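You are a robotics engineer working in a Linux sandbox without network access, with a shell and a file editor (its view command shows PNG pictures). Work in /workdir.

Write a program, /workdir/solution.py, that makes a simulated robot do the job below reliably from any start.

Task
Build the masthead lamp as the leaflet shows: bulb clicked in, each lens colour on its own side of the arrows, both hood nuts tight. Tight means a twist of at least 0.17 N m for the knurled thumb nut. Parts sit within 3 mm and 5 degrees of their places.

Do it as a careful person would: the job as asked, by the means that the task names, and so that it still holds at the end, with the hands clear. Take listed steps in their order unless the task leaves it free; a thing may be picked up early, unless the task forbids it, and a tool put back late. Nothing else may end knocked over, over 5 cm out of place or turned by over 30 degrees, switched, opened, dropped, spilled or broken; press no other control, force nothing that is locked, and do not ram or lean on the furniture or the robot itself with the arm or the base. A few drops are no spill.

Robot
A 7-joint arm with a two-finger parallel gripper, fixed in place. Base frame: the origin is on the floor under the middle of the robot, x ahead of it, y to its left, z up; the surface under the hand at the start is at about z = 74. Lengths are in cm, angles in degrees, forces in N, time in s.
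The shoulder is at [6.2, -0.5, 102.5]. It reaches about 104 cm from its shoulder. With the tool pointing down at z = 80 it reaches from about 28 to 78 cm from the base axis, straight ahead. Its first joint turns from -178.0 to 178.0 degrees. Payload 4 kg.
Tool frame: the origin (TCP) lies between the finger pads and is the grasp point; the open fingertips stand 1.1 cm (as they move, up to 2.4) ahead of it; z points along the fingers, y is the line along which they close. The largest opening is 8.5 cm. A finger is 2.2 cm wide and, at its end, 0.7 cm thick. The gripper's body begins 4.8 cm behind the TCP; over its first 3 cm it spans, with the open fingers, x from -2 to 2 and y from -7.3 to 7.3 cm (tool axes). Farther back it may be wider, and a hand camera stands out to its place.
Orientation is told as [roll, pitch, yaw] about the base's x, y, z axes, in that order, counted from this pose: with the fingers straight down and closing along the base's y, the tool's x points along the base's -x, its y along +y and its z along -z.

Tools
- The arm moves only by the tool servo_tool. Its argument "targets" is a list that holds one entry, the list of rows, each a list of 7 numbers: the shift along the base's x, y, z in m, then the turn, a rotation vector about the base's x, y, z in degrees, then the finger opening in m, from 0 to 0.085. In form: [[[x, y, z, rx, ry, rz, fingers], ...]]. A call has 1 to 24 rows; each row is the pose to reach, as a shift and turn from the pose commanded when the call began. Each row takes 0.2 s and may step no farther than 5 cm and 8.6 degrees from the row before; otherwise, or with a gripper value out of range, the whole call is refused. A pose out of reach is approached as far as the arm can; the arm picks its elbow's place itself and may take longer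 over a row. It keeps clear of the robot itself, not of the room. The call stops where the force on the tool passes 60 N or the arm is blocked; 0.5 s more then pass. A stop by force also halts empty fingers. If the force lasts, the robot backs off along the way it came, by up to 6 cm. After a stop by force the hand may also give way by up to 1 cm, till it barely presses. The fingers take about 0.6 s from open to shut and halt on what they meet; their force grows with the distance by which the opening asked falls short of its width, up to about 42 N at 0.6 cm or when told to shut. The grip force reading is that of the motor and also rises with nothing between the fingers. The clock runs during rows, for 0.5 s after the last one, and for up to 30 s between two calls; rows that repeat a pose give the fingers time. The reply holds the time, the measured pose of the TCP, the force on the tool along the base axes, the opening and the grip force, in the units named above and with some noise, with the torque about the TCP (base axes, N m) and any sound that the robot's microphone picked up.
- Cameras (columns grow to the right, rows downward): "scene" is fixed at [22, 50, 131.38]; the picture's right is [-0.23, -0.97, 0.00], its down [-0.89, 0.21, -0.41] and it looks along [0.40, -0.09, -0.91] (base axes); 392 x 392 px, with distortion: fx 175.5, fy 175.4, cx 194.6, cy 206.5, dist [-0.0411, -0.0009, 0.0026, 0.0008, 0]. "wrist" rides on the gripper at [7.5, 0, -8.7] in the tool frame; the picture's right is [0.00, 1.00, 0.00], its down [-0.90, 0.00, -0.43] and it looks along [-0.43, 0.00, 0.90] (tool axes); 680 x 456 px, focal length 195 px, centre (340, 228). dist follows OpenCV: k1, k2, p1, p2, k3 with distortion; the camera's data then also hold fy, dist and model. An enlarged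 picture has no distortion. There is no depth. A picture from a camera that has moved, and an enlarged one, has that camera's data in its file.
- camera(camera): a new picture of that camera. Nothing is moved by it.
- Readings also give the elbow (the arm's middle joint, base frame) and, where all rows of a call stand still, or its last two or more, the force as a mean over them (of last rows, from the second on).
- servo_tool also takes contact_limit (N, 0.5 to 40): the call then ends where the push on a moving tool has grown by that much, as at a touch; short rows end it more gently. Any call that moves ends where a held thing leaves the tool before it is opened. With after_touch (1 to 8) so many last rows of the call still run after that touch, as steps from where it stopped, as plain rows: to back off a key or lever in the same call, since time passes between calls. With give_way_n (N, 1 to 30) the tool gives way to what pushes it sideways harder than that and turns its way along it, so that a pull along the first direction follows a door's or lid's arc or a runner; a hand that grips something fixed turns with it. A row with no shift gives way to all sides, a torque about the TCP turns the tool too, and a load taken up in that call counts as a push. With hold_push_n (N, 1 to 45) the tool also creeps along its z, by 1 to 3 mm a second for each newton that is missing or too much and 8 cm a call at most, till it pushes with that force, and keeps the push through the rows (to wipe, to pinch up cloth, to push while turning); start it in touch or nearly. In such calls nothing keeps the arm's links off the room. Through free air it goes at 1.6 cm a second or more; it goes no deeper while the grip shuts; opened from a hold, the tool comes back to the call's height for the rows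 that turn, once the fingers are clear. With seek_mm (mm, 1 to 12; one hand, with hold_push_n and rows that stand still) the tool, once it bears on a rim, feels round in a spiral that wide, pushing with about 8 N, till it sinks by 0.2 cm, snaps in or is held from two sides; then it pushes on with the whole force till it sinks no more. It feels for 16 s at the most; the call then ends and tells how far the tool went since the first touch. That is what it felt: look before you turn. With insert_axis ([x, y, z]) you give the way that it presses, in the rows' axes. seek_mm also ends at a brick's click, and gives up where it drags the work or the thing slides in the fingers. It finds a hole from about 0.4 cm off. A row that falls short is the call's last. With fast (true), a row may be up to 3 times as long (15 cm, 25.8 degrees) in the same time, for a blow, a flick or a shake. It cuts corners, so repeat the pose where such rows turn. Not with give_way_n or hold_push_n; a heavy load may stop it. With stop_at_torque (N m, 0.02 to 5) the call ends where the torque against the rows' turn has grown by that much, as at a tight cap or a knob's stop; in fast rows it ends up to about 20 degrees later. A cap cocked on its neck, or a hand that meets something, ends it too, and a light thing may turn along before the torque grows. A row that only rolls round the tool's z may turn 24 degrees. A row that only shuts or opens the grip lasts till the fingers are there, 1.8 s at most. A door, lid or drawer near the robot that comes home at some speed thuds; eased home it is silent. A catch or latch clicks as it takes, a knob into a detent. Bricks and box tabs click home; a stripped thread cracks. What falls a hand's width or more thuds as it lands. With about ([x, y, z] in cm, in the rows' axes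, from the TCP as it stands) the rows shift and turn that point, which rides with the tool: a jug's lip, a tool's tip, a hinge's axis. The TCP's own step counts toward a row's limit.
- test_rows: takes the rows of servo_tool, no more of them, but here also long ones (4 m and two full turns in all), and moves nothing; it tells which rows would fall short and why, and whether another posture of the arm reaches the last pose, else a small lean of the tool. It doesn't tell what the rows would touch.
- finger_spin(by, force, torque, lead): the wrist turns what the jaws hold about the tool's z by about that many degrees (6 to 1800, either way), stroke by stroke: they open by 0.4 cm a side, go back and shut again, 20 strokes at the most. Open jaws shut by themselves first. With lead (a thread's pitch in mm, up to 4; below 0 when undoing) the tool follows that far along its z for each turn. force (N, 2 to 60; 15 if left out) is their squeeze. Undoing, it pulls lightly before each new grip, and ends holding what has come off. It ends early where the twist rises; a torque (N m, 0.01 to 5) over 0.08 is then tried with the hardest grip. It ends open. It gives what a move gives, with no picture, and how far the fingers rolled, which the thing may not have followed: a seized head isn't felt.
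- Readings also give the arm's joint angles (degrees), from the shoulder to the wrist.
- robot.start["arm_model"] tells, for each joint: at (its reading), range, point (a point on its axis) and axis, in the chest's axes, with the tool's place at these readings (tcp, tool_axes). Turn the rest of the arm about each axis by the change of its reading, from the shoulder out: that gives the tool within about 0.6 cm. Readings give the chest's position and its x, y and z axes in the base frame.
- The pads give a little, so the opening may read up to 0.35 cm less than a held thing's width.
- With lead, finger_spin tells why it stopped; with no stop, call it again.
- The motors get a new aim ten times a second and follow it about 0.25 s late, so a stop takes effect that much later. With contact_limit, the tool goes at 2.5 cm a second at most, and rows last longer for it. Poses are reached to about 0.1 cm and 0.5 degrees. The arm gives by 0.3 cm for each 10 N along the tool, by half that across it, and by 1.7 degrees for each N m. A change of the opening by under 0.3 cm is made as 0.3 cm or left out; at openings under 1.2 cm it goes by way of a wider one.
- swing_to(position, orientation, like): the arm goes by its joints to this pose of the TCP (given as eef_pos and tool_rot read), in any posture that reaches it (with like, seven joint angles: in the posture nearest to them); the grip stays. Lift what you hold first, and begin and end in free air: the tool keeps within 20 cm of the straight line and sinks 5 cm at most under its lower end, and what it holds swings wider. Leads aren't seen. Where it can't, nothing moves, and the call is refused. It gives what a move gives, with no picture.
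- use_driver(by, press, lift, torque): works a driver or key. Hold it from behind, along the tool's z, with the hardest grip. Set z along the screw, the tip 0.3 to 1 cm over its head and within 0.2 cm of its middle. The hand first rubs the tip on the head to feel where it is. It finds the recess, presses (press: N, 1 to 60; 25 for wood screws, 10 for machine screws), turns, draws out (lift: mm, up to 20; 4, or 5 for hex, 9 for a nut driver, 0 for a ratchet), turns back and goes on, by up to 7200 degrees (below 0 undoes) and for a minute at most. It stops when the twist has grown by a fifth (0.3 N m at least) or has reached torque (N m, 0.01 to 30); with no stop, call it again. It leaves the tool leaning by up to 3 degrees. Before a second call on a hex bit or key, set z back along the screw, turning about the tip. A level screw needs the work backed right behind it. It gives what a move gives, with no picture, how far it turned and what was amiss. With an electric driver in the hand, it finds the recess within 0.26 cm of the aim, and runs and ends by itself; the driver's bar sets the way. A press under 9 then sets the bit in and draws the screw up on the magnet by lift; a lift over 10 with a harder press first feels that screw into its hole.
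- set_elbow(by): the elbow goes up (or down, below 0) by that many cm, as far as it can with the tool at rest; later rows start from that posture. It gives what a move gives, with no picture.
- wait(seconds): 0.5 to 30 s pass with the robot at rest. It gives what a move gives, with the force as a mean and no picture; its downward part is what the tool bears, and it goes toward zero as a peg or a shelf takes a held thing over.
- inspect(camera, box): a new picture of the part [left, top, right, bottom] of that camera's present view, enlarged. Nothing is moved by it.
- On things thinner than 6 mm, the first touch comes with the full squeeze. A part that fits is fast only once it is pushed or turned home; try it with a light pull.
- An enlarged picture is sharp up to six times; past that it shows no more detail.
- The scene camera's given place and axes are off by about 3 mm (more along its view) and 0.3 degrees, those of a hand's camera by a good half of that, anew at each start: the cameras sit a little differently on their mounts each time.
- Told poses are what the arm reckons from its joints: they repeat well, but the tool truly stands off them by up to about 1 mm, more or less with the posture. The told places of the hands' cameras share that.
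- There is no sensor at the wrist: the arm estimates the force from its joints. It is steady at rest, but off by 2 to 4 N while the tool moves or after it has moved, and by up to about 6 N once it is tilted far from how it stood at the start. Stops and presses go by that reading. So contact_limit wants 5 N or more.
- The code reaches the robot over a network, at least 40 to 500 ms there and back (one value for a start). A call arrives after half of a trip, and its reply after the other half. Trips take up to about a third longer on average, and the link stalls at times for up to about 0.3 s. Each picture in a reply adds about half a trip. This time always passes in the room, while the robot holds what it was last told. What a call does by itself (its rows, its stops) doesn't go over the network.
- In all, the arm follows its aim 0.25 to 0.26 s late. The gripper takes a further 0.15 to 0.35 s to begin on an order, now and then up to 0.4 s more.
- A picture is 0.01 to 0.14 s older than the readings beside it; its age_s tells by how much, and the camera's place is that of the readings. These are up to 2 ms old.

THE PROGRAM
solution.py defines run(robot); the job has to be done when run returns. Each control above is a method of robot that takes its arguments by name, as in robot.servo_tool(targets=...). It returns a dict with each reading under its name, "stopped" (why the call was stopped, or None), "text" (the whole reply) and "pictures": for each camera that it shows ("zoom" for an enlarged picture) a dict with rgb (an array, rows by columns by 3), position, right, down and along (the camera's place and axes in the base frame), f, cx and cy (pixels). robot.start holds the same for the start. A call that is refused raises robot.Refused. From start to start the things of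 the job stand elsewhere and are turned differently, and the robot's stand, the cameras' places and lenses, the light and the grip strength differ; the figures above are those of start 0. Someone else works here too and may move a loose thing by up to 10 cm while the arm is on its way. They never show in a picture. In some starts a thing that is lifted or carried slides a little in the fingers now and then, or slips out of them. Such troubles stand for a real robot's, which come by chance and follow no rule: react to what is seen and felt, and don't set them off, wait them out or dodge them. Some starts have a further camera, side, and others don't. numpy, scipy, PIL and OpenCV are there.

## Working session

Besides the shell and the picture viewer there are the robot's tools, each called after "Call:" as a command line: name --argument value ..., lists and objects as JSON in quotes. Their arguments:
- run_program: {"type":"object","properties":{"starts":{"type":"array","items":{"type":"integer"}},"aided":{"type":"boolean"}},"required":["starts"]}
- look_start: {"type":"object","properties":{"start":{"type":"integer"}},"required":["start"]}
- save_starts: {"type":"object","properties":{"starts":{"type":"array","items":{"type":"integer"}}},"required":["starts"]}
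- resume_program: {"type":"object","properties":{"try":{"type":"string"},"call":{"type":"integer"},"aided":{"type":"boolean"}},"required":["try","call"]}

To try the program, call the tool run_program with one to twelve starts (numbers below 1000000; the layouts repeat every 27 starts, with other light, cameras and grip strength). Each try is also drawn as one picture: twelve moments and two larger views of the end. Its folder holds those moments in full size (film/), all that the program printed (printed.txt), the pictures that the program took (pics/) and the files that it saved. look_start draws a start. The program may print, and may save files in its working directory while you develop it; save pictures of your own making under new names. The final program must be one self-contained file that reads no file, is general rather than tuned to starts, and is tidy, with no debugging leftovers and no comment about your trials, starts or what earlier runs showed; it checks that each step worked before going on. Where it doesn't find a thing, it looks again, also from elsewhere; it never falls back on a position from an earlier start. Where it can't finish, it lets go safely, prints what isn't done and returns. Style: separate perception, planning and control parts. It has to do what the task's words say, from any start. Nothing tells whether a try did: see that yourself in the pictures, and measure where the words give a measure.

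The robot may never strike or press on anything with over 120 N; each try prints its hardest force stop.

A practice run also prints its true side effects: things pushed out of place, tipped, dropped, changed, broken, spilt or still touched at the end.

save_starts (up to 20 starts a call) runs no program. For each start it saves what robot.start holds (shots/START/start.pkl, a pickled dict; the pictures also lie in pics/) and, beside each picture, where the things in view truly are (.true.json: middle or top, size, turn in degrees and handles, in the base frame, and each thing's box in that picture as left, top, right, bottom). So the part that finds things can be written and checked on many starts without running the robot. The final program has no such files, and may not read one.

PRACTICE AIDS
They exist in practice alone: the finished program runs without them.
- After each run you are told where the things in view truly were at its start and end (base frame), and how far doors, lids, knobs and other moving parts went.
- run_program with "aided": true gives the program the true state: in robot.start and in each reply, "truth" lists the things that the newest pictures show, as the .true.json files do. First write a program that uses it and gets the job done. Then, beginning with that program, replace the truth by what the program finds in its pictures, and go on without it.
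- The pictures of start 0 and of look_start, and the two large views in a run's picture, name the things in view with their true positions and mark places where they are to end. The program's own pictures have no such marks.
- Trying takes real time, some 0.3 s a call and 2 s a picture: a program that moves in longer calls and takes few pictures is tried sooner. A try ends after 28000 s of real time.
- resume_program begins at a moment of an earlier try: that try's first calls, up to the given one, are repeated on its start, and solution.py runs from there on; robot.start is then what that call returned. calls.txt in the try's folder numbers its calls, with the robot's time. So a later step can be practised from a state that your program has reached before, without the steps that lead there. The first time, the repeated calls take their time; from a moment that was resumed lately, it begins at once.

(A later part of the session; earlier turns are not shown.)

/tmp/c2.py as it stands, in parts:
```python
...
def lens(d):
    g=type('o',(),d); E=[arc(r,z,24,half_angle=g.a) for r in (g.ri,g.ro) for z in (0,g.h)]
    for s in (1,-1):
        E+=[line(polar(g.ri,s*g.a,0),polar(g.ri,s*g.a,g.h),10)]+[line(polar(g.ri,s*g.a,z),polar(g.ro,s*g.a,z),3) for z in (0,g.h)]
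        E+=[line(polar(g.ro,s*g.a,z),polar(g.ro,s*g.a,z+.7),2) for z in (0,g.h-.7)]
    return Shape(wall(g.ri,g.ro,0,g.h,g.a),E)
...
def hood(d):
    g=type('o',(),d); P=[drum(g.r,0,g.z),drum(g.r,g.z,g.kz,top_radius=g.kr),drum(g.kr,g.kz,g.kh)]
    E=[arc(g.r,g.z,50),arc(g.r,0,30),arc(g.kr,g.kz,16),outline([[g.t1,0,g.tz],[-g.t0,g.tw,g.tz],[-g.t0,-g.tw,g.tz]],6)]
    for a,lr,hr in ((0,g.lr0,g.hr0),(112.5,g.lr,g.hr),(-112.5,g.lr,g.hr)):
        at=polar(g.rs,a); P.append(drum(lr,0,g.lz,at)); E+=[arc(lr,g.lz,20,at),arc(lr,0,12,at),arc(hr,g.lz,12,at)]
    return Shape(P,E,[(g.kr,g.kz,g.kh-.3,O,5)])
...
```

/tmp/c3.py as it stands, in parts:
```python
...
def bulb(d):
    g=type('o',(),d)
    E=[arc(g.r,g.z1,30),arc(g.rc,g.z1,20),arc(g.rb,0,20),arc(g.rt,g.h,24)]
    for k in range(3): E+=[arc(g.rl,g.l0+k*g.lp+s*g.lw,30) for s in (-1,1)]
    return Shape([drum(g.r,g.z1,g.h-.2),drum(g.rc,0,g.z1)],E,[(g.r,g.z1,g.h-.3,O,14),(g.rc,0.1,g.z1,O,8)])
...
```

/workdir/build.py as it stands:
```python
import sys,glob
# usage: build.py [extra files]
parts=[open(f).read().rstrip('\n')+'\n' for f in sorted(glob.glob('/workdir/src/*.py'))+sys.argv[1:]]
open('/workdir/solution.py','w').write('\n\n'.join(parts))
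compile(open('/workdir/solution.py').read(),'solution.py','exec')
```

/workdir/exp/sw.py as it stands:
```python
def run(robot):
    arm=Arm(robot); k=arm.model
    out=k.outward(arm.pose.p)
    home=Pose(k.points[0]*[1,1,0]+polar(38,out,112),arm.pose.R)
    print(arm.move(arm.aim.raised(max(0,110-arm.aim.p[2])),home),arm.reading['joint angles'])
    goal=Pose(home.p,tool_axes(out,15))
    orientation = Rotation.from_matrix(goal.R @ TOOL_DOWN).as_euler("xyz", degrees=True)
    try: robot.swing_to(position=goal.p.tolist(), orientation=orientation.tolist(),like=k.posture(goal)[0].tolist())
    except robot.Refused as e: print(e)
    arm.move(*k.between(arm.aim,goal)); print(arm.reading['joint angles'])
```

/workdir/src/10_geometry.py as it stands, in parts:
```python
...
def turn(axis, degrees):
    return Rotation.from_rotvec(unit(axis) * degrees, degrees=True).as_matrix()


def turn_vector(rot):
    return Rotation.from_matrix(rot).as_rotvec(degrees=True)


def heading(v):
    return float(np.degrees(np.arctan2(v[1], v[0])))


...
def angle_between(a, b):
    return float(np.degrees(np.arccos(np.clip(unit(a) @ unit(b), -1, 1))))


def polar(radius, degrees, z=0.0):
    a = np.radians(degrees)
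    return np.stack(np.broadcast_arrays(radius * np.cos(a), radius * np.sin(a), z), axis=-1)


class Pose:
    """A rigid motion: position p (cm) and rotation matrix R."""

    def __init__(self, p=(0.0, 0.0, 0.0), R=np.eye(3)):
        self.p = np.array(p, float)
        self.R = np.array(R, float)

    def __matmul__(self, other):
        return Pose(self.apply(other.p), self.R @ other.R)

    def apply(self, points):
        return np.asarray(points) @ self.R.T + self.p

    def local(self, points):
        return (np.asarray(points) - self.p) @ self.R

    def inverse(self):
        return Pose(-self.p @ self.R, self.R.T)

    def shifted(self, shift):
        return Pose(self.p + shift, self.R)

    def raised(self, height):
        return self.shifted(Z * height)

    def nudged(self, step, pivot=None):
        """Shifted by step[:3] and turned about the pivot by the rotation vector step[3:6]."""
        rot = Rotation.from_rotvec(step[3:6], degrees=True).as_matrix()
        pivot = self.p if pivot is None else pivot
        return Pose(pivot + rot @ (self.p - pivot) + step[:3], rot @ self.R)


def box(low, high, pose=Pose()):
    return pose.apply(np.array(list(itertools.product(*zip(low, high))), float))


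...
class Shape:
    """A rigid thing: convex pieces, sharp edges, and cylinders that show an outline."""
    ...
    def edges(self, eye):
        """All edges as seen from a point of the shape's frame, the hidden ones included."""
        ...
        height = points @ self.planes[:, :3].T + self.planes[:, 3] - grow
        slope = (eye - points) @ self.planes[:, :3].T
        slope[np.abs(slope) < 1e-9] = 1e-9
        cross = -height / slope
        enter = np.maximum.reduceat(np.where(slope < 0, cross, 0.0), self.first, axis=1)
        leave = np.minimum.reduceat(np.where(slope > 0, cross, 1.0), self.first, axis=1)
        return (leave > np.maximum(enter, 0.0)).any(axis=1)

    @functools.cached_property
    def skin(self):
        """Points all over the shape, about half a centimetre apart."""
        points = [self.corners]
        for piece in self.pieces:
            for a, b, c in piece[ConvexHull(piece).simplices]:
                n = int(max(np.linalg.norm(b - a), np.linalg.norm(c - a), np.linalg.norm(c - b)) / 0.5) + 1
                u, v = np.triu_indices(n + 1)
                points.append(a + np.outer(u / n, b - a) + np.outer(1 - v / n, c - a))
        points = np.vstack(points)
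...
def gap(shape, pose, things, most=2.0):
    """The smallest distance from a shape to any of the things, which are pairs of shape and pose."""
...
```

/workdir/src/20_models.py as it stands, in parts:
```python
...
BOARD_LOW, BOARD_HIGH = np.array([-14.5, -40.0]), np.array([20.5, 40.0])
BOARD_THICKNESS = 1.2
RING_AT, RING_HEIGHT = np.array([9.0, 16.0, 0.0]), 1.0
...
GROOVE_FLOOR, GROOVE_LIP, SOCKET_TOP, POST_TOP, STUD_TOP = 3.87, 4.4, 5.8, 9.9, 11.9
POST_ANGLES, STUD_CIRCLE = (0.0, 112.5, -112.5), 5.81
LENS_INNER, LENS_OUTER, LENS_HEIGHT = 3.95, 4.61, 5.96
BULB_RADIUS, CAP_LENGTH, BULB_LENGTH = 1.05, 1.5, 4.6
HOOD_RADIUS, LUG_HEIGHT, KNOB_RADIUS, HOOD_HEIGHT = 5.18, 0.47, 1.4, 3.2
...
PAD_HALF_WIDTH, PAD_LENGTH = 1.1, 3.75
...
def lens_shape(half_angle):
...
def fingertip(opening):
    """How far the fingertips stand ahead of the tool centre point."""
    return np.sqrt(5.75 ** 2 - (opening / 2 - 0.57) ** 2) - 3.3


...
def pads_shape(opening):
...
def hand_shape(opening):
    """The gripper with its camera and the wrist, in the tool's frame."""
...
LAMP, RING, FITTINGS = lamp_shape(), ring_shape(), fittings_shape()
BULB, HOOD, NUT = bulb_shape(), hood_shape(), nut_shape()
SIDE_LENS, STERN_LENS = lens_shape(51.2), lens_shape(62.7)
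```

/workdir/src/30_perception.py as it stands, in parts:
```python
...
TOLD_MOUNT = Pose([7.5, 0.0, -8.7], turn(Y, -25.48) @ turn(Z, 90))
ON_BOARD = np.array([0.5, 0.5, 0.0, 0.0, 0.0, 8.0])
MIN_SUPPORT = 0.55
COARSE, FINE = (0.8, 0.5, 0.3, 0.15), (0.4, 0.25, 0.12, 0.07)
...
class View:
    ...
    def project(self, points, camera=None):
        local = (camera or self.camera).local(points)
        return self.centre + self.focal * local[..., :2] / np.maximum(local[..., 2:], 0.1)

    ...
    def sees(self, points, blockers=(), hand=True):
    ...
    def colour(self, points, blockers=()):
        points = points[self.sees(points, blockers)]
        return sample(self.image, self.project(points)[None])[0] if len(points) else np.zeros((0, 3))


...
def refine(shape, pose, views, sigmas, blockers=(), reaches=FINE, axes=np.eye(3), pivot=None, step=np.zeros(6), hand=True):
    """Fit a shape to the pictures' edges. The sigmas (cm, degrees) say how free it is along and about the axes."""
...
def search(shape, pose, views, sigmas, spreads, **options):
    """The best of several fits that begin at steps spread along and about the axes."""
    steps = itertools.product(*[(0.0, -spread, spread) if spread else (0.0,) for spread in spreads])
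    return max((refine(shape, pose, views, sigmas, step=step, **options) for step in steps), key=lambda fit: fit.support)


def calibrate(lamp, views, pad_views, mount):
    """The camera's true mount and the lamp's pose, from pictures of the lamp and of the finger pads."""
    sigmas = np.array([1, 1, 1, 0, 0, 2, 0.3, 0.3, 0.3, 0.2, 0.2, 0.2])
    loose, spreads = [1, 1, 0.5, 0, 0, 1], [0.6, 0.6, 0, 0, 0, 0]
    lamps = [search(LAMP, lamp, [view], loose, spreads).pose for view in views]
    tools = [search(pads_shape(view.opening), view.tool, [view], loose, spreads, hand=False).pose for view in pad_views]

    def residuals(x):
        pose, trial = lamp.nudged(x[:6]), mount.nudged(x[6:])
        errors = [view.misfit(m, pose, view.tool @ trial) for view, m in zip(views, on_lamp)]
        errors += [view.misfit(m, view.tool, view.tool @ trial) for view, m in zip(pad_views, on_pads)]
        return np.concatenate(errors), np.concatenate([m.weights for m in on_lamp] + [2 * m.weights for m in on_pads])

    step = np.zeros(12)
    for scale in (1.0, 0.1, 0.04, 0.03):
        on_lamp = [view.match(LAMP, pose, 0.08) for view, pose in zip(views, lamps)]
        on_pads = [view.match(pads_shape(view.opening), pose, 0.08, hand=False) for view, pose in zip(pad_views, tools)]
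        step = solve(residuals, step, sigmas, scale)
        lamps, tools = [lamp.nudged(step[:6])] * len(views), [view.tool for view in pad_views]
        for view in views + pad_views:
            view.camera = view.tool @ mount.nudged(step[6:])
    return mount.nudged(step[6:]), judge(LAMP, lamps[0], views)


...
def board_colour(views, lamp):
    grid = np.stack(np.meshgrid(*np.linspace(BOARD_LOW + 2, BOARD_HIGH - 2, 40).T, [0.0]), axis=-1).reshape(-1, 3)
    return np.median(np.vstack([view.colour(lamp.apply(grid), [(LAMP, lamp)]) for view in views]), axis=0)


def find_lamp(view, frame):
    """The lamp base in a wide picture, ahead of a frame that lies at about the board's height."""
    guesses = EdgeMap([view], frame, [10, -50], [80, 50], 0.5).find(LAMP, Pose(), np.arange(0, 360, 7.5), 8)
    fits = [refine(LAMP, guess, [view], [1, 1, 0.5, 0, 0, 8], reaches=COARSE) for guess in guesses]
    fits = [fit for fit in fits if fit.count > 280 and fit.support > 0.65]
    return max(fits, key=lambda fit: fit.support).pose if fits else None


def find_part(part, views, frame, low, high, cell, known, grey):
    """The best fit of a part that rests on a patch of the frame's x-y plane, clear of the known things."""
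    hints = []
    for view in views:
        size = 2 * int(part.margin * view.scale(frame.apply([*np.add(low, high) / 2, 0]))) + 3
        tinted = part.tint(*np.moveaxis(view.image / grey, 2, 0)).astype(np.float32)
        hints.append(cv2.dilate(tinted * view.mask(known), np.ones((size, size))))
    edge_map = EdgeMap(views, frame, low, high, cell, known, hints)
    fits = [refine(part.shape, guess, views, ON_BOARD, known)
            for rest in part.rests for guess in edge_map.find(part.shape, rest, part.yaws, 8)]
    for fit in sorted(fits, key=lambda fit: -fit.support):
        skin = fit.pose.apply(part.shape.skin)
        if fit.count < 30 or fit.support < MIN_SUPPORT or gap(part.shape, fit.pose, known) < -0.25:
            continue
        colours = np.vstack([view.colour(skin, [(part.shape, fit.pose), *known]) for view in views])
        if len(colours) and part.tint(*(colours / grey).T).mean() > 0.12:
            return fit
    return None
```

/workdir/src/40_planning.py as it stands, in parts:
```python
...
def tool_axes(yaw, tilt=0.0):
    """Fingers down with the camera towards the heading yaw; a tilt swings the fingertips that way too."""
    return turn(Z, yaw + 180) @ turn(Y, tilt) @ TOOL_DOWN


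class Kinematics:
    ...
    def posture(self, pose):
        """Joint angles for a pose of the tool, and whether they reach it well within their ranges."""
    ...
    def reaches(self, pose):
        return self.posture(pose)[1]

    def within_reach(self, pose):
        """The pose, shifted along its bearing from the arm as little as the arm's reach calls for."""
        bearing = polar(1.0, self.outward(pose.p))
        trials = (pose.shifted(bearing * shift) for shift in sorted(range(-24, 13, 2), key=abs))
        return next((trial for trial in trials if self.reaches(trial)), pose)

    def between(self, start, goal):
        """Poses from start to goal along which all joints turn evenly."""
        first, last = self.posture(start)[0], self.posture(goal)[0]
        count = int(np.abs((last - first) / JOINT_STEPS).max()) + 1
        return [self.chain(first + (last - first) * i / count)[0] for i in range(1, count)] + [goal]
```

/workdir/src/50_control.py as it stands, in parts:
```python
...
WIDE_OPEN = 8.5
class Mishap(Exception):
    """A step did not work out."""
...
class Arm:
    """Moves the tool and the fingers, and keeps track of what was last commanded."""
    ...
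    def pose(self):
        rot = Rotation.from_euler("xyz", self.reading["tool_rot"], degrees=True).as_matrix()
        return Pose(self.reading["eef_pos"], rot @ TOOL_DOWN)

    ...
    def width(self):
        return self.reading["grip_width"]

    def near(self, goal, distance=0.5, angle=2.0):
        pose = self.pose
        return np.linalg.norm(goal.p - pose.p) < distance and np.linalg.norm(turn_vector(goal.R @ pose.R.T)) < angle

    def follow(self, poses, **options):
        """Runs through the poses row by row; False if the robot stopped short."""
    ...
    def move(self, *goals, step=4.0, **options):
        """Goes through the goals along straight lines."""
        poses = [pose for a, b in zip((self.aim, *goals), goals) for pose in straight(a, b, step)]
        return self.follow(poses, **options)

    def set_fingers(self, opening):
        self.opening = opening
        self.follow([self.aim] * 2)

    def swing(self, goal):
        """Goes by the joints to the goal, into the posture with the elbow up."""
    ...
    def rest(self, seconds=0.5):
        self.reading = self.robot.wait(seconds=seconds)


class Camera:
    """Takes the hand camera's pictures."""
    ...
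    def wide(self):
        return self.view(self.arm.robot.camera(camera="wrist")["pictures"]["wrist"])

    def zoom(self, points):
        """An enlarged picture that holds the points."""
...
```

```bash
cd /workdir; python3 - <<'EOF'
p='/workdir/src/30_perception.py'; s=open(p).read()
a=s.index('    for fit in sorted(fits, key=lambda fit: -fit.support):')
s=s[:a]+'''    for fit in sorted(fits, key=lambda fit: -fit.support):
        if fit.count < 30 or fit.support < MIN_SUPPORT - 0.1 or gap(part.shape, fit.pose, known) < -0.3:
            continue
        fit = search(part.shape, fit.pose, views, ON_BOARD, [0.35, 0.35, 0, 0, 0, 0], blockers=known, reaches=FINE[1:])
        skin = fit.pose.apply(part.shape.skin)
        colours = np.vstack([view.colour(skin, [(part.shape, fit.pose), *known]) for view in views])
        if fit.support > MIN_SUPPORT and len(colours) and part.tint(*(colours / grey).T).mean() > 0.08:
            return fit
    return None
'''
open(p,'w').write(s)
p='/workdir/src/10_geometry.py'; s=open(p).read()
s=s.replace('''    @functools.cached_property
    def skin''','''    def apart(self, first, second):
        """The farthest that any point lies from itself between two poses."""
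        return float(np.linalg.norm(first.apply(self.corners) - second.apply(self.corners), axis=1).max())

    def bounds(self, margin):
        return box(self.low - margin, self.high + margin)

    @functools.cached_property
    def skin''')
open(p,'w').write(s)
p='/workdir/src/20_models.py'; s=open(p).read()
s=s.replace('''SIDE_LENS, STERN_LENS = lens_shape(51.2), lens_shape(62.7)
''','''SIDE_LENS, STERN_LENS = lens_shape(51.2), lens_shape(62.7)
LEAFLET_ROOM = Shape([np.array([[x, y, z] for x, z in ((-14, -1), (-27.5, 26.5), (-45, 26.5), (-45, -1)) for y in (-35, 35)])])
''')
open(p,'w').write(s)
EOF
cat >> src/40_planning.py <<'EOF'


Grasp = collections.namedtuple("Grasp", "tool width opening cost")

BULB_LYING = Pose([-BULB_LENGTH / 2, 0, BULB_RADIUS + 0.03], turn(Y, 90))
LENS_STANDING = Pose([-LENS_INNER, 0, 0])
ALL_YAWS = np.arange(0, 360, 15)


def pinch(at, yaw, tilt, floor, width, room, cost=0.0, rest=Pose()):
    """A grasp of a resting part: the pads close on a point, with their lowest corner at the height floor."""
    axes, lean = tool_axes(yaw, tilt), np.radians(abs(tilt))
    back = (floor + fingertip(width) * np.cos(lean) + PAD_HALF_WIDTH * np.sin(lean) - at[2]) / np.cos(lean)
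    return Grasp(rest.inverse() @ Pose(at - axes[:, 2] * back, axes), width, width + room, cost + abs(tilt) / 12)


def lens_grasps():
    return [pinch(polar(4.2, along, LENS_HEIGHT - 1.2), along + side, tilt, LENS_HEIGHT - 2.5, 0.8, 1.6, abs(along) / 12)
            for along in (0, -12, 12, -24, 24, -34, 34) for side in (90, -90) for tilt in (0, -10, 10, -20, 20, -30, 30)]


def hood_grasps():
    return [pinch(Z * 2.3, yaw, tilt, 1.45, 2 * KNOB_RADIUS, 1.6) for yaw in ALL_YAWS for tilt in (0, -12, 12, -24, 24)]


def nut_grasps(tilts):
    return [pinch(Z * 1.0, yaw, tilt, 0.55 - abs(tilt) / 90, 2.45, 1.4) for yaw in ALL_YAWS for tilt in tilts]


def upright_bulb_grasps():
    return [pinch(Z * 3.2, yaw, 0, 2.1, 2 * BULB_RADIUS, 1.3) for yaw in ALL_YAWS]


def leaning_bulb_grasps():
    """Grasps of the lying bulb that lean over its top, so that the hand can stand it up."""
    return [pinch([0.8, 0, BULB_RADIUS], yaw, side * lean, 0.15, 2 * BULB_RADIUS, room, abs(lean - 45) / 5 - lean / 12 + cost, BULB_LYING)
            for lean in (45, 37, 53) for yaw, side in ((180, 1), (0, -1)) for room, cost in ((1.4, 0), (0.8, 1))]


def lying_bulb_grasps():
    across = [pinch([0.7, 0, BULB_RADIUS], yaw, tilt, 0.15 + lift, 2 * BULB_RADIUS, room, 2 * lift + 1.4 - room, BULB_LYING)
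              for yaw in (0, 180) for tilt in (0, -15, 15, -30, 30) for room in (1.4, 0.8) for lift in (0, 0.4)]
    lengthwise = [pinch([0, 0, BULB_RADIUS], yaw, tilt, 0.55, BULB_LENGTH, 1.2, 3, BULB_LYING)
                  for yaw in (90, -90) for tilt in (0, -15, 15)]
    return across + lengthwise


def any_yaw(pose):
    return [pose @ Pose(R=turn(Z, yaw)) for yaw in ALL_YAWS]


class Part:
    """A loose part: how it looks, lies and is taken, and where it was last seen."""

    def __init__(self, name, shape, tint, rests, grasps, margin=0.5, yaws=np.arange(0, 360, 7.5)):
        self.name, self.shape, self.tint, self.rests, self.grasps = name, shape, tint, rests, grasps
        self.margin, self.yaws = margin, yaws
        self.pose = None
        self.fitted = False

    @property
    def upright(self):
        return self.pose.R[2, 2] > 0.9


class Bench:
    """What stands where, and the hand's ways among it."""

    def __init__(self, model, lamp, parts):
        self.model, self.lamp, self.parts = model, lamp, parts
        self.ring = lamp @ Pose(RING_AT)

    def things(self, *without):
        fixed = [(LAMP, self.lamp), (FITTINGS, self.lamp), (RING, self.ring)]
        return fixed + [(part.shape, part.pose) for part in self.parts if part.pose and part not in without]

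    def cleared(self, tool, opening, load=np.zeros((0, 3))):
        """The tool's pose, raised until the hand and its load (points in the tool's frame) pass over everything."""
        x, y, z = self.lamp.local(tool.apply(np.vstack([hand_shape(opening).corners, load]))).T
        floor = np.interp(np.hypot(x, y), [11, 18], [POST_TOP + HOOD_HEIGHT + 1.5, LENS_HEIGHT + 1.5])
        return tool.raised(max(0.0, (floor - z).max()))

    def strain(self, tool, grasp, part):
        """How awkward it is to hold the part with the tool at this pose; infinite where it cannot be done."""
        hand = hand_shape(grasp.opening)
        if self.lamp.local(tool.apply(hand.corners))[:, 2].min() < 0.05:
            return np.inf
        angles, reached = self.model.posture(tool)
        if not reached or not self.model.reaches(self.cleared(tool, grasp.opening, grasp.tool.local(part.shape.corners))):
            return np.inf
        room = min(gap(hand, tool, self.things(part), 1.0), gap(LEAFLET_ROOM, self.lamp, [(hand, tool)], 1.0))
        return np.inf if room < 0.12 else 5 * (1.0 - room) + (angles[6] / 150) ** 4

    def best_goal(self, part, grasp, goals):
        return min(((self.strain(goal @ grasp.tool, grasp, part), goal) for goal in goals), key=lambda pair: pair[0])

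    def choose(self, part, pose, grasps, goals):
        """The grasp and goal that bring the part from the pose to one of the goals most easily, or None."""
        least, best = np.inf, None
        for grasp in sorted(grasps, key=lambda grasp: grasp.cost):
            if grasp.cost > least - 0.2:
                break
            cost = grasp.cost + self.strain(pose @ grasp.tool, grasp, part)
            if cost < least - 0.2:
                strain, goal = self.best_goal(part, grasp, goals)
                if cost + strain < least:
                    least, best = cost + strain, (grasp, goal)
        return best

    def free_spots(self, part, near):
        """Points of the board with room around them and within easy reach, the nearest first."""
        grid = self.lamp.apply([[x, y, 0] for x in range(-8, 16, 3) for y in range(-33, 34, 3)])
        reach = np.linalg.norm((grid - self.model.points[0])[:, :2], axis=1)
        grid = grid[(reach > 36) & (reach < 62)]
        taken = np.vstack([pose.apply(shape.skin[::7]) for shape, pose in self.things(part)])
        room = np.array([np.linalg.norm((taken - spot)[:, :2], axis=1).min() for spot in grid]) - part.shape.radius
        cost = np.linalg.norm(grid - near, axis=1) + 8 * np.maximum(0, 5 - room)
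        return [grid[i] for i in np.argsort(cost) if room[i] > 0.8]

    def detour(self, part, grasps, goals):
        """A grasp and a place on the board from which one of the grasps leads to one of the goals, or None."""
        middle = part.pose.apply(part.shape.middle)
        for spot in self.free_spots(part, middle)[:12]:
            for yaw in sorted(range(-180, 180, 45), key=abs):
                place = part.pose.nudged(np.r_[(spot - middle) * [1, 1, 0], 0, 0, yaw], middle)
                place = place.raised(self.lamp.p[2] - place.apply(part.shape.corners)[:, 2].min())
                plan = self.choose(part, part.pose, part.grasps, [place])
                if plan and self.choose(part, place, grasps, goals):
                    return plan
        return None
EOF
cat > src/60_job.py <<'EOF'
# ----------------------------------------------------------------------------
# The job
# ----------------------------------------------------------------------------

TABLE_HEIGHT = 74.0
TOUCH = 7


class Builder:
    def __init__(self, robot):
        self.robot = robot
        self.arm = Arm(robot)
        self.model = self.arm.model
        self.camera = Camera(self.arm)
        self.hood = Part("hood", HOOD, is_yellow, [Pose()], hood_grasps())
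        self.red = Part("red lens", SIDE_LENS, is_red, [LENS_STANDING], lens_grasps())
        self.green = Part("green lens", SIDE_LENS, is_green, [LENS_STANDING], lens_grasps())
        self.white = Part("white lens", STERN_LENS, is_white, [LENS_STANDING], lens_grasps(), margin=1.5)
        self.bulb = Part("bulb", BULB, is_yellow, [BULB_LYING, Pose()], lying_bulb_grasps(), margin=2.2)
        self.nuts = [Part("nut", NUT, is_yellow, [Pose()], nut_grasps((0, -12, 12, -24, 24)), yaws=[0]) for _ in range(2)]
        self.parts = [self.hood, self.red, self.green, self.white, self.bulb, *self.nuts]
        self.bench = self.grey = None
        self.held = self.grasp = self.grip = None

    # Getting about

    def travel(self, goal):
        """Takes the hand and what it holds to the goal, or as far down over it as clears everything."""
        load = self.grip.apply(self.held.shape.corners) if self.held else np.zeros((0, 3))
        start, end = (self.bench.cleared(pose, self.arm.opening, load) for pose in (self.arm.aim, goal))
        way = [self.bench.cleared(pose, self.arm.opening, load) for pose in self.model.between(start, end)]
        if not self.arm.move(start, *way) or not self.arm.near(end):
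            raise Mishap("the hand did not get where it was sent")
        if abs(self.arm.reading["joint angles"][2]) > 40:
            self.arm.reading = self.robot.set_elbow(by=15)

    def look_at(self, shape, pose, margin):
        view = self.camera.zoom(pose.apply(shape.bounds(margin)))
        self.arm.aim = view.tool
        return view

    # Finding things

    def find_bench(self):
        foot = self.model.points[0] * [1, 1, 0]
        ahead = self.model.outward(self.arm.pose.p)
        height = TABLE_HEIGHT + 38
        self.arm.move(self.arm.aim.raised(max(0.0, height - self.arm.aim.p[2])), Pose(foot + polar(46, ahead, height), self.arm.aim.R))
        for bearing in ahead + np.array([0, -35, 35, -70, 70]):
            lookouts = (Pose(foot + polar(reach, bearing, height), tool_axes(bearing + yaw, 8)) for yaw in (0, 25, -25) for reach in (46, 52))
            if any(self.arm.swing(lookout) for lookout in lookouts):
                lamp = find_lamp(self.camera.wide(), Pose(foot + Z * (TABLE_HEIGHT + BOARD_THICKNESS), turn(Z, bearing)))
                if lamp:
                    self.bench = Bench(self.model, lamp, self.parts)
                    return self.calibrate_camera()
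        raise Mishap("the lamp base was not found")

    def calibrate_camera(self):
        lamp, views, pad_views = self.bench.lamp, [], []
        outward = self.model.outward(lamp.p)
        for yaw, opening in ((-120, WIDE_OPEN), (-40, 2.5), (40, 6.0), (120, WIDE_OPEN)):
            self.travel(self.model.within_reach(Pose(lamp.p + Z * 20, tool_axes(outward + yaw))))
            views.append(self.look_at(LAMP, lamp, 0))
            if opening < WIDE_OPEN:
                self.arm.set_fingers(opening)
                pad_views.append(self.look_at(pads_shape(opening), self.arm.aim, 0.6))
                self.arm.opening = WIDE_OPEN
        mount, fit = calibrate(lamp, views, pad_views, self.camera.mount)
        if fit.support < 0.65:
            raise Mishap("the camera's pictures of the lamp base do not agree")
        self.camera.mount = mount
        self.bench = Bench(self.model, fit.pose, self.parts)

    def survey(self):
        """Looks over the whole board for the parts that are still loose."""
        lamp, views = self.bench.lamp, []
        self.arm.opening = WIDE_OPEN
        for y in np.array([-22, 0, 22]) * (1 if lamp.local(self.arm.aim.p)[1] < 0 else -1):
            self.travel(self.model.within_reach(Pose(lamp.apply([8, y, 31]), tool_axes(heading(-lamp.R[:, 0])))))
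            patch = box([BOARD_LOW[0], max(1.3 * y - 26, -42), 0], [BOARD_HIGH[0], min(1.3 * y + 26, 42), LENS_HEIGHT])
            views.append(self.camera.zoom(lamp.apply(patch)))
        self.grey = board_colour(views, lamp)
        loose = [part for part in self.parts if not part.fitted]
        for part in loose:
            part.pose = None
        for part in loose:
            fit = find_part(part, views, lamp, BOARD_LOW, BOARD_HIGH, 0.25, self.bench.things(), self.grey)
            part.pose = fit and fit.pose

    def still_there(self, part):
        """Takes a close look at a loose part; False if it is not about where it was seen last."""
        view = self.look_at(part.shape, part.pose, 1.5)
        middle = part.pose.apply(part.shape.middle)
        frame = Pose([*middle[:2], self.bench.lamp.p[2]], self.bench.lamp.R)
        fit = find_part(part, [view], frame, [-3, -3], [3, 3], 0.2, self.bench.things(part), self.grey)
        if fit and part.shape in (NUT, BULB) and part.upright and fit.pose.R[2, 2] > 0.9:
            fit = fit._replace(pose=Pose(fit.pose.p, part.pose.R))
        same = fit and part.shape.apart(fit.pose, part.pose) < 0.7
        part.pose = fit and fit.pose
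        return same

    # Taking and leaving parts

    def take(self, part, grasp):
        arm = self.arm
        arm.opening = grasp.opening
        self.travel(part.pose @ grasp.tool)
        if not self.still_there(part):
            return False
        goal = part.pose @ grasp.tool
        above = goal.raised(arm.aim.p[2] - goal.p[2])
        if not (arm.move(above) and arm.move(goal, step=0.5, contact_limit=TOUCH)):
            raise Mishap(f"the fingers met something on their way to the {part.name}")
        arm.set_fingers(0.0)
        if abs(arm.width - grasp.width + 0.15) > 0.4:
            raise Mishap(f"the fingers did not close on the {part.name}")
        self.held, self.grasp = part, grasp
        view = self.look_at(part.shape, part.pose, 0.5)
        fit = search(part.shape, part.pose, [view], ON_BOARD, [0.2, 0.2, 0, 0, 0, 0], blockers=self.bench.things(part))
        self.grip = view.tool.inverse() @ fit.pose
        part.pose = None
        return True

    def fetch(self, part, grasps, goals):
        """Picks a part up so that it can be brought to one of the goals, and returns that goal."""
        for _ in range(6):
            if part.pose is None:
                self.survey()
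            if part.pose is None:
                raise Mishap(f"the {part.name} was not found")
            plan = self.bench.choose(part, part.pose, grasps, goals)
            if plan and self.take(part, plan[0]):
                return plan[1]
            if not plan:
                detour = self.bench.detour(part, grasps, goals)
                if not detour:
                    raise Mishap(f"there is no way to take the {part.name}")
                if self.take(part, detour[0]):
                    self.set_down(detour[1])
        raise Mishap(f"the {part.name} could not be taken")

    def check_grip(self):
        """Looks how the part sits in the fingers now."""
        shape = self.held.shape
        view = self.look_at(shape, self.arm.pose @ self.grip, 0.8)
        fit = search(shape, view.tool @ self.grip, [view], [0.1, 0.03, 0.3, 0.3, 2, 0.3], [0, 0, 0.4, 0, 5, 0],
                     axes=view.tool.R, pivot=view.tool.apply(Z * 1.5))
        self.grip = view.tool.inverse() @ fit.pose

    def bring(self, pose):
        """Brings the held part to a pose in free air."""
        self.travel(pose @ self.grip.inverse())
        self.check_grip()
        goal = pose @ self.grip.inverse()
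        self.arm.move(goal.raised(max(0.0, self.arm.aim.p[2] - goal.p[2])), goal, step=1.0)

    def lower(self, pose, beyond=0.2):
        """Lowers the held part towards a pose until it touches; returns how far short of the pose it stays."""
        goal = pose @ self.grip.inverse()
        self.arm.move(goal.raised(-beyond), step=0.25, contact_limit=TOUCH)
        return self.arm.pose.p[2] - goal.p[2]

    def release(self):
        part, self.held = self.held, None
        part.pose = self.arm.pose @ self.grip
        self.arm.set_fingers(self.grasp.opening)
        self.arm.move(self.bench.cleared(self.arm.aim, self.arm.opening), step=1.0)

    def set_down(self, place):
        self.bring(place.raised(1.5))
        self.lower(place, 0.5)
        self.release()

    def refit(self, shape, pose):
        """The pose of a fixed thing as the hand camera sees it from here."""
        view = self.look_at(shape, pose, 0.5 if shape is RING else -1)
        blockers = [thing for thing in self.bench.things() if thing[0] is not shape] + [(self.held.shape, view.tool @ self.grip)]
        return refine(shape, pose, [view], [0.06, 0.06, 0, 0, 0, 0.15], blockers, reaches=FINE[1:]).pose

    # The steps of the leaflet

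    def stand_bulb_in_ring(self):
        goal = self.fetch(self.bulb, leaning_bulb_grasps(), any_yaw(self.bench.ring))
        self.bring(goal.raised(RING_HEIGHT + 1.5))
        goal = goal.shifted(self.refit(RING, self.bench.ring).p - goal.p)
        self.arm.move(goal.raised(RING_HEIGHT + 0.5) @ self.grip.inverse(), step=0.5)
        if self.lower(goal) > 0.4:
            raise Mishap("the bulb did not go into the ring")
        self.release()
        self.bulb.pose = goal

    def fit_bulb(self):
        if not self.bulb.upright:
            self.stand_bulb_in_ring()
        seat = self.fetch(self.bulb, upright_bulb_grasps(), any_yaw(self.bench.lamp.raised(SOCKET_TOP - CAP_LENGTH)))
        self.bring(seat.raised(CAP_LENGTH + 2.0))
        seat = self.refit(LAMP, self.bench.lamp) @ self.bench.lamp.inverse() @ seat
        self.arm.move(seat.raised(CAP_LENGTH + 0.5) @ self.grip.inverse(), step=0.5)
        short = self.lower(seat)
        print("short", short)
        for force in (15, 25, 35, 45):
            self.arm.follow([self.arm.aim] * 8, hold_push_n=force)
            print(force, self.arm.pose.p[2] - (seat @ self.grip.inverse()).p[2], self.arm.reading["text"], list(self.arm.reading))
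            self.arm.aim = self.arm.pose
            if "click" in self.arm.reading["text"]:
                break
        self.release()
        self.bulb.fitted = True

    def fit_lens(self, lens, angle):
        seat = self.fetch(lens, lens.grasps, [self.bench.lamp @ Pose(Z * GROOVE_FLOOR, turn(Z, angle))])
        outward = Pose(X * 0.4)
        self.bring(seat.raised(POST_TOP - GROOVE_FLOOR + 0.8) @ outward)
        seat = self.refit(LAMP, self.bench.lamp) @ self.bench.lamp.inverse() @ seat
        over_lip = seat.raised(GROOVE_LIP - GROOVE_FLOOR + 0.25)
        if self.lower(over_lip @ outward, 0) > 0.2:
            raise Mishap(f"the {lens.name} did not go between the posts")
        self.arm.move(over_lip @ self.grip.inverse(), step=0.15)
        short = self.lower(seat)
        print("short", short)
        if short > 0.25:
            raise Mishap(f"the {lens.name} did not go into its groove")
        self.release()
        lens.fitted = True

    def fit_hood(self):
        seat = self.fetch(self.hood, self.hood.grasps, [self.bench.lamp.raised(POST_TOP)])
        self.bring(seat.raised(STUD_TOP - POST_TOP + 0.8))
        seat = self.refit(LAMP, self.bench.lamp) @ self.bench.lamp.inverse() @ seat
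        self.arm.move(seat.raised(STUD_TOP - POST_TOP + 0.3) @ self.grip.inverse(), step=0.25)
        short = self.lower(seat)
        print("short", short)
        if short > 0.25:
            raise Mishap("the hood did not go onto the studs")
        self.release()
        self.hood.fitted = True

    def fit_nut(self, nut, angle):
        seat = self.fetch(nut, nut_grasps([0]), any_yaw(self.bench.lamp @ Pose(polar(STUD_CIRCLE, angle, STUD_TOP))))
        self.bring(seat.raised(1.2))
        seat = self.refit(LAMP, self.bench.lamp) @ self.bench.lamp.inverse() @ seat
        self.arm.move(seat.raised(0.4) @ self.grip.inverse(), step=0.25)
        short = self.lower(seat, 0.8)
        print("short", short)
        raise Mishap("stop")

    def build(self):
        self.find_bench()
        self.survey()
        self.fit_bulb()
        self.fit_lens(self.red, 56.25)
        self.fit_lens(self.green, -56.25)
        self.fit_lens(self.white, 180)
        self.fit_hood()
        self.fit_nut(self.nuts[0], 112.5)


def run(robot):
    builder = Builder(robot)
    try:
        builder.build()
    except Mishap as mishap:
        print("Not done:", mishap)
EOF
cat > exp/debug.py <<'EOF'
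# ---- development only
import pickle as _pk, time as _tm, os as _os, sys as _sys
np.set_printoptions(precision=2,suppress=True,linewidth=170)
_S=dict(n=0,b=None,calls=0,depth=0,truth={})
_log=open('log.txt','a') if _os.path.basename(_os.getcwd())!='workdir' else None
def _p(*a):
    b=_S['b']; t=b.arm.reading['t'] if b and hasattr(b,'arm') else 0
    line=f"[{_S['calls']} {t:.0f}s] "+' '*_S['depth']+' '.join(str(x) for x in a)
    with open('log.txt','a') as f: f.write(line+'\n')
def _ov(v,items):
    im=np.ascontiguousarray(v.rgb[:,:,::-1]).copy()
    cols=[(255,0,255),(0,255,255),(255,255,0),(0,255,0),(0,128,255),(255,128,0),(255,255,255),(0,0,255)]
    for k,(shape,pose) in enumerate(items):
        E=shape.edges(pose.local(v.camera.p))
        if not len(E): continue
        P=pose.apply(E[:,:3]); P=P[v.sees(P,[(shape,pose)])]
        for u in v.project(P): cv2.circle(im,tuple((u*16).astype(int)),16,cols[k%8],-1,cv2.LINE_AA,4)
    return im
def _save(tag,views,items):
    for v in views:
        _S['n']+=1; name=f"o{_S['n']:03d}_{tag}"
        cv2.imwrite(name+'.jpg',_ov(v,items),[1,88])
        _pk.dump(dict(tool=(v.tool.p,v.tool.R),cam=(v.camera.p,v.camera.R),f=v.focal,c=v.centre,rgb=cv2.imencode('.png',v.rgb)[1],w=v.opening,items=[(_nm(s),p.p,p.R) for s,p in items]),open(name+'.pkl','wb'))
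def _nm(s): return next((k for k,v in globals().items() if v is s and k.isupper()),'?')
def _fmt(a):
    if isinstance(a,Part): return a.name
    if isinstance(a,Shape): return _nm(a)
    if isinstance(a,Grasp): return f'G(tilt {angle_between(a.tool.R[:,2],-Z):.0f} cost {a.cost:.1f} op {a.opening:.1f})'
    if isinstance(a,Pose):
        b=_S['b']; a=b.bench.lamp.inverse()@a if b.bench else a
        return f'P({a.p} {heading(a.R[:,0]) if abs(a.R[2,0])<.7 else heading(a.R[:,2]):.1f} tilt {angle_between(a.R[:,2],Z):.1f})'
    if isinstance(a,(list,dict)): return f'[{len(a)}]'
    if isinstance(a,(float,np.floating)): return f'{a:.2f}'
    return str(a)[:40]
_top=[0]
def _wrapfit(name):
    g=globals()[name]
    def h(*a,**k):
        _top[0]+=1
        try: r=g(*a,**k)
        finally: _top[0]-=1
        if _top[0]==0:
            if name=='find_part':
                _p('find',a[0].name,r and (f'{r.support:.2f}/{r.count}',_fmt(r.pose)))
                if len(a[1])==1: _save('find',a[1],[(a[0].shape,r.pose)] if r else [])
                else: _S['sv']=a[1]
            elif name=='calibrate': _p('calib',r[0].p-TOLD_MOUNT.p,f'{r[1].support:.2f}',r[1].pose.p,heading(r[1].pose.R[:,0]))
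            elif name in('find_lamp',): _p('lamp',r and r.p)
            else:
                T=a[2][0].tool; d=r.pose.apply(a[0].middle)-a[1].apply(a[0].middle)
                _p(name,_nm(a[0]),f'{r.support:.2f}/{r.count}','d(tool)',d@T.R,turn_vector(r.pose.R@a[1].R.T)@T.R)
                _save(_sys._getframe(1).f_code.co_name,a[2],[(a[0],r.pose)])
        return r
    globals()[name]=h
for _n in ('refine','search','find_part','calibrate','find_lamp'): _wrapfit(_n)
def _wrapm(cls,name):
    g=getattr(cls,name)
    def h(self,*a,**k):
        if cls is Builder: _S['b']=self
        t0=_tm.process_time()
        if cls is Builder: _p(name,*map(_fmt,a))
        _S['depth']+=1
        try: r=g(self,*a,**k)
        except Mishap as e:
            if not getattr(e,'seen',0): e.seen=1; _p('MISHAP',e); print('mishap:',_S['calls'],e)
            raise
        finally: _S['depth']-=1
        if name=='survey': _save('survey',_S['sv'],[(p.shape,p.pose) for p in self.parts if p.pose])
        if cls is Bench: _p(name,'->',r and [_fmt(x) for x in r],f'{_tm.process_time()-t0:.1f}s') if _sys._getframe(1).f_code.co_name!='detour' else None
        elif r is not None and name not in('fetch','refit'): _p(' =>',_fmt(r))
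        return r
    setattr(cls,name,h)
for _n,_f in list(vars(Builder).items()):
    if callable(_f) and not isinstance(_f,staticmethod) and _n not in ('__init__','look_at','travel','build'): _wrapm(Builder,_n)
for _n in ('choose','detour'): _wrapm(Bench,_n)
class _Robot:
    def __init__(s,r): s._r=r; s.start=r.start; s.Refused=r.Refused
    def __getattr__(s,name):
        g=getattr(s._r,name)
        def h(**k):
            try: r=g(**k)
            except s.Refused as e: _p('REFUSED',name,e); raise
            _S['calls']+=1
            extra=[l for l in r['text'].split('\n') if not l.startswith(('t:','eef_pos','tool_rot','ft_force','wrist_torque','grip_','joint','elbow','chest','mean force','picture','truth'))]
            opts={a:b for a,b in k.items() if a not in('targets','box','camera','position','orientation','like')}
            if name not in('inspect','camera') and (extra or opts or r.get('stopped')):
                L=_S['b'].bench.lamp if _S['b'] and _S['b'].bench else Pose()
                _p('  >',name,opts,'at',L.local(r['eef_pos']),'F',r['ft_force'],'w',r['grip_width'],'|',' ; '.join(extra).replace('; the commanded pose now lies on the row\'s line, as far along as the tool got','').replace('the force on the tool changed by as much as was asked','touch'))
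            return r
        return h
_run=run
def run(robot):
    _run(_Robot(robot))
EOF
python3 build.py exp/debug.py; python3 t7.py | cut -c1-200
```

```text
start0/ 7.6 hood 0.79 e0.1 c0.84 | red 0.88 e0.1 c0.97 | green 0.81 e0.1 c0.87 | white 0.85 e0.1 c0.48 | bulb 0.73 e0.1 c0.17 | nut 0.75 e0.1 c0.74 | nut 0.76 e0.0 c0.72
start16 8.3 hood 0.76 e0.1 c0.85 | red 0.75 e0.1 c0.67 | green 0.74 e0.1 c0.85 | white 0.77 e0.1 c0.47 | bulb 0.68 e0.1 c0.17 | nut 0.76 e0.0 c0.62 | nut 0.70 e0.1 c0.84
start13 6.4 hood 0.79 e0.1 c0.82 | red 0.87 e0.1 c0.83 | green 0.91 e0.0 c0.94 | white 0.83 e0.1 c0.71 | bulb 0.78 e0.1 c0.23 | nut 0.80 e0.1 c0.91 | nut 0.79 e0.1 c0.91
start15 6.7 hood 0.84 e0.0 c0.86 | red 0.90 e0.1 c0.96 | green 0.83 e0.1 c0.94 | white 0.90 e0.1 c0.59 | bulb 0.84 e0.1 c0.27 | nut 0.85 e0.1 c0.70 | nut 0.83 e0.1 c0.84
start19 7.6 hood 0.77 e0.2 c0.82 | red 0.85 e0.1 c0.75 | green 0.80 e0.1 c0.90 | white 0.84 e0.2 c0.44 | bulb 0.73 e0.0 c0.19 | nut 0.76 e0.2 c0.72 | nut 0.75 e0.1 c0.75
start2/ 6.3 hood 0.79 e0.1 c0.81 | red 0.80 e0.1 c0.60 | green 0.87 e0.1 c0.95 | white 0.86 e0.0 c0.75 | bulb 0.78 e0.1 c0.16 | nut 0.84 e0.1 c0.61 | nut 0.78 e0.1 c0.83
start20 6.7 hood 0.79 e0.2 c0.83 | red 0.88 e0.1 c0.90 | green 0.78 e0.1 c0.89 | white 0.87 e0.0 c0.54 | bulb 0.72 e0.2 c0.27 | nut 0.82 e0.1 c0.70 | nut 0.76 e0.2 c0.67
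start22 8.5 hood 0.78 e0.1 c0.79 | red 0.83 e0.1 c0.93 | green 0.86 e0.1 c0.82 | white 0.79 e0.1 c0.52 | bulb 0.71 e0.1 c0.18 | nut 0.79 e0.1 c0.64 | nut 0.75 e0.0 c0.81
start3/ 8.4 hood 0.80 e0.1 c0.85 | red 0.81 e0.1 c0.92 | green 0.86 e0.1 c0.91 | white 0.78 e0.0 c0.58 | bulb 0.80 e0.1 c0.20 | nut 0.82 e0.0 c0.82 | nut 0.75 e0.1 c0.74
start6/ 8.1 hood 0.80 e0.3 c0.86 | red 0.87 e0.2 c0.95 | green 0.79 e0.2 c0.75 | white 0.79 e0.1 c0.40 | bulb 0.71 e0.3 c0.34 | nut 0.71 e0.2 c0.79 | nut 0.70 e0.1 c0.74
```

Call:
run_program --starts '[16]'

```text
start 16: the program ran to its end; ended at 154 s after 72 calls; force stops 0; side effects: none; picture: runs/011_start16/film.png
truly, at the start (base frame, cm): red sector lens middle [31.9, -16.1, 78.2], turned 127.0 degrees; green sector lens middle [37.0, 32.8, 78.2], turned -151.0 degrees; white sector lens middle [45.6, 17.8, 78.2], turned 104.0 degrees; lamp hood middle [36.1, -31.8, 76.8], turned 119.0 degrees; masthead bulb middle [37.2, 7.0, 76.2], turned 39.0 degrees; knurled thumb nut middle [45.3, 37.3, 75.9], turned 12.0 degrees; knurled thumb nut middle [36.3, 0.6, 75.9], turned -158.0 degrees; masthead lamp base middle [48.5, 0.0, 81.1], turned -90.0 degrees; lamp work board middle [45.5, 0.0, 75.1], turned -90.0 degrees; masthead lamp leaflet middle [74.8, -8.1, 87.3], turned -94.0 degrees
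truly, at the end (base frame, cm): red sector lens middle [32.0, -16.1, 78.2], turned 127.0 degrees; green sector lens middle [37.0, 32.8, 78.2], turned -151.0 degrees; white sector lens middle [45.6, 17.8, 78.2], turned 104.0 degrees; lamp hood middle [36.1, -31.8, 76.8], turned 119.0 degrees; masthead bulb middle [48.5, 0.0, 82.2], turned -86.0 degrees; knurled thumb nut middle [45.3, 37.3, 75.9], turned 12.0 degrees; knurled thumb nut middle [36.3, 0.6, 75.9], turned -158.0 degrees; lamp work board middle [45.5, 0.0, 75.1], turned -90.0 degrees; masthead lamp base middle [48.5, 0.0, 81.1], turned -90.0 degrees; masthead lamp leaflet middle [74.8, -8.1, 87.3], turned -94.0 degrees
0.0], [-0.0003, 0.0, 1.0]] ['stopped', 'text', 't', 'eef_pos', 'tool_rot', 'ft_force', 'mean force', 'wrist_torque', 'grip_width', 'grip_force', 'joint angles', 'elbow', "joints allow a turn about the tool's z of", 'chest position', 'chest axes', 'pictures']
25 0.538095936501719 t: 141.4
eef_pos: [48.53, -0.15, 84.51]
tool_rot: [0.2, -0.4, 119.5]
ft_force: [-8.1, 0.0, 25.1]
mean force: [-7.9, -0.11, 24.43]
wrist_torque: [0.06, 0.01, 0.06]
grip_width: 2.07
grip_force: 42.2
joint angles: [22.6, 33.5, 33.7, 107.6, -25.2, 46.8, -36.1]
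elbow: [28.0, 8.38, 137.4]
joints allow a turn about the tool's z of: [170.0, -300.0]
chest position: [-0.06, 0.01, 102.48]
chest axes: [[1.0, 0.0, 0.0005], [0.0, 1.0, 0.0], [-0.0005, 0.0, 1.0]] ['stopped', 'text', 't', 'eef_pos', 'tool_rot', 'ft_force', 'mean force', 'wrist_torque', 'grip_width', 'grip_force', 'joint angles', 'elbow', "joints allow a turn about the tool's z of", 'chest position', 'chest axes', 'pictures']
35 0.46809593650171166 t: 143.6
eef_pos: [48.49, -0.16, 84.44]
tool_rot: [0.1, -0.4, 119.5]
ft_force: [-8.2, 0.2, 34.0]
mean force: [-8.34, -0.07, 33.42]
wrist_torque: [0.08, 0.4, 0.14]
grip_width: 2.07
grip_force: 41.9
joint angles: [22.4, 33.6, 33.5, 107.8, -25.3, 46.5, -35.9]
elbow: [28.0, 8.4, 137.29]
joints allow a turn about the tool's z of: [170.0, -290.0]
chest position: [-0.07, -0.01, 102.48]
chest axes: [[1.0, 0.0, 0.0007], [0.0, 1.0, 0.0], [-0.0007, 0.0, 1.0]]
heard: snap ['stopped', 'text', 't', 'eef_pos', 'tool_rot', 'ft_force', 'mean force', 'wrist_torque', 'grip_width', 'grip_force', 'joint angles', 'elbow', "joints allow a turn about the tool's z of", 'chest position', 'chest axes', 'heard', 'pictures']
45 0.05809593650171507 t: 145.8
eef_pos: [48.5, -0.2, 84.03]
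tool_rot: [0.1, -0.3, 119.5]
ft_force: [-10.3, -0.5, 44.1]
mean force: [-10.51, -1.1, 42.47]
wrist_torque: [-0.11, 0.54, 0.12]
grip_width: 2.07
grip_force: 41.2
joint angles: [22.2, 34.0, 33.3, 108.0, -25.6, 45.9, -35.7]
elbow: [28.31, 8.4, 137.2]
joints allow a turn about the tool's z of: [170.0, -290.0]
chest position: [-0.09, -0.01, 102.48]
chest axes: [[1.0, 0.0, 0.001], [0.0, 1.0, 0.0], [-0.001, 0.0, 1.0]] ['stopped', 'text', 't', 'eef_pos', 'tool_rot', 'ft_force', 'mean force', 'wrist_torque', 'grip_width', 'grip_force', 'joint angles', 'elbow', "joints allow a turn about the tool's z of", 'chest position', 'chest axes', 'pictures']
mishap: 72 the hand did not get where it was sent
Not done: the hand did not get where it was sent
```

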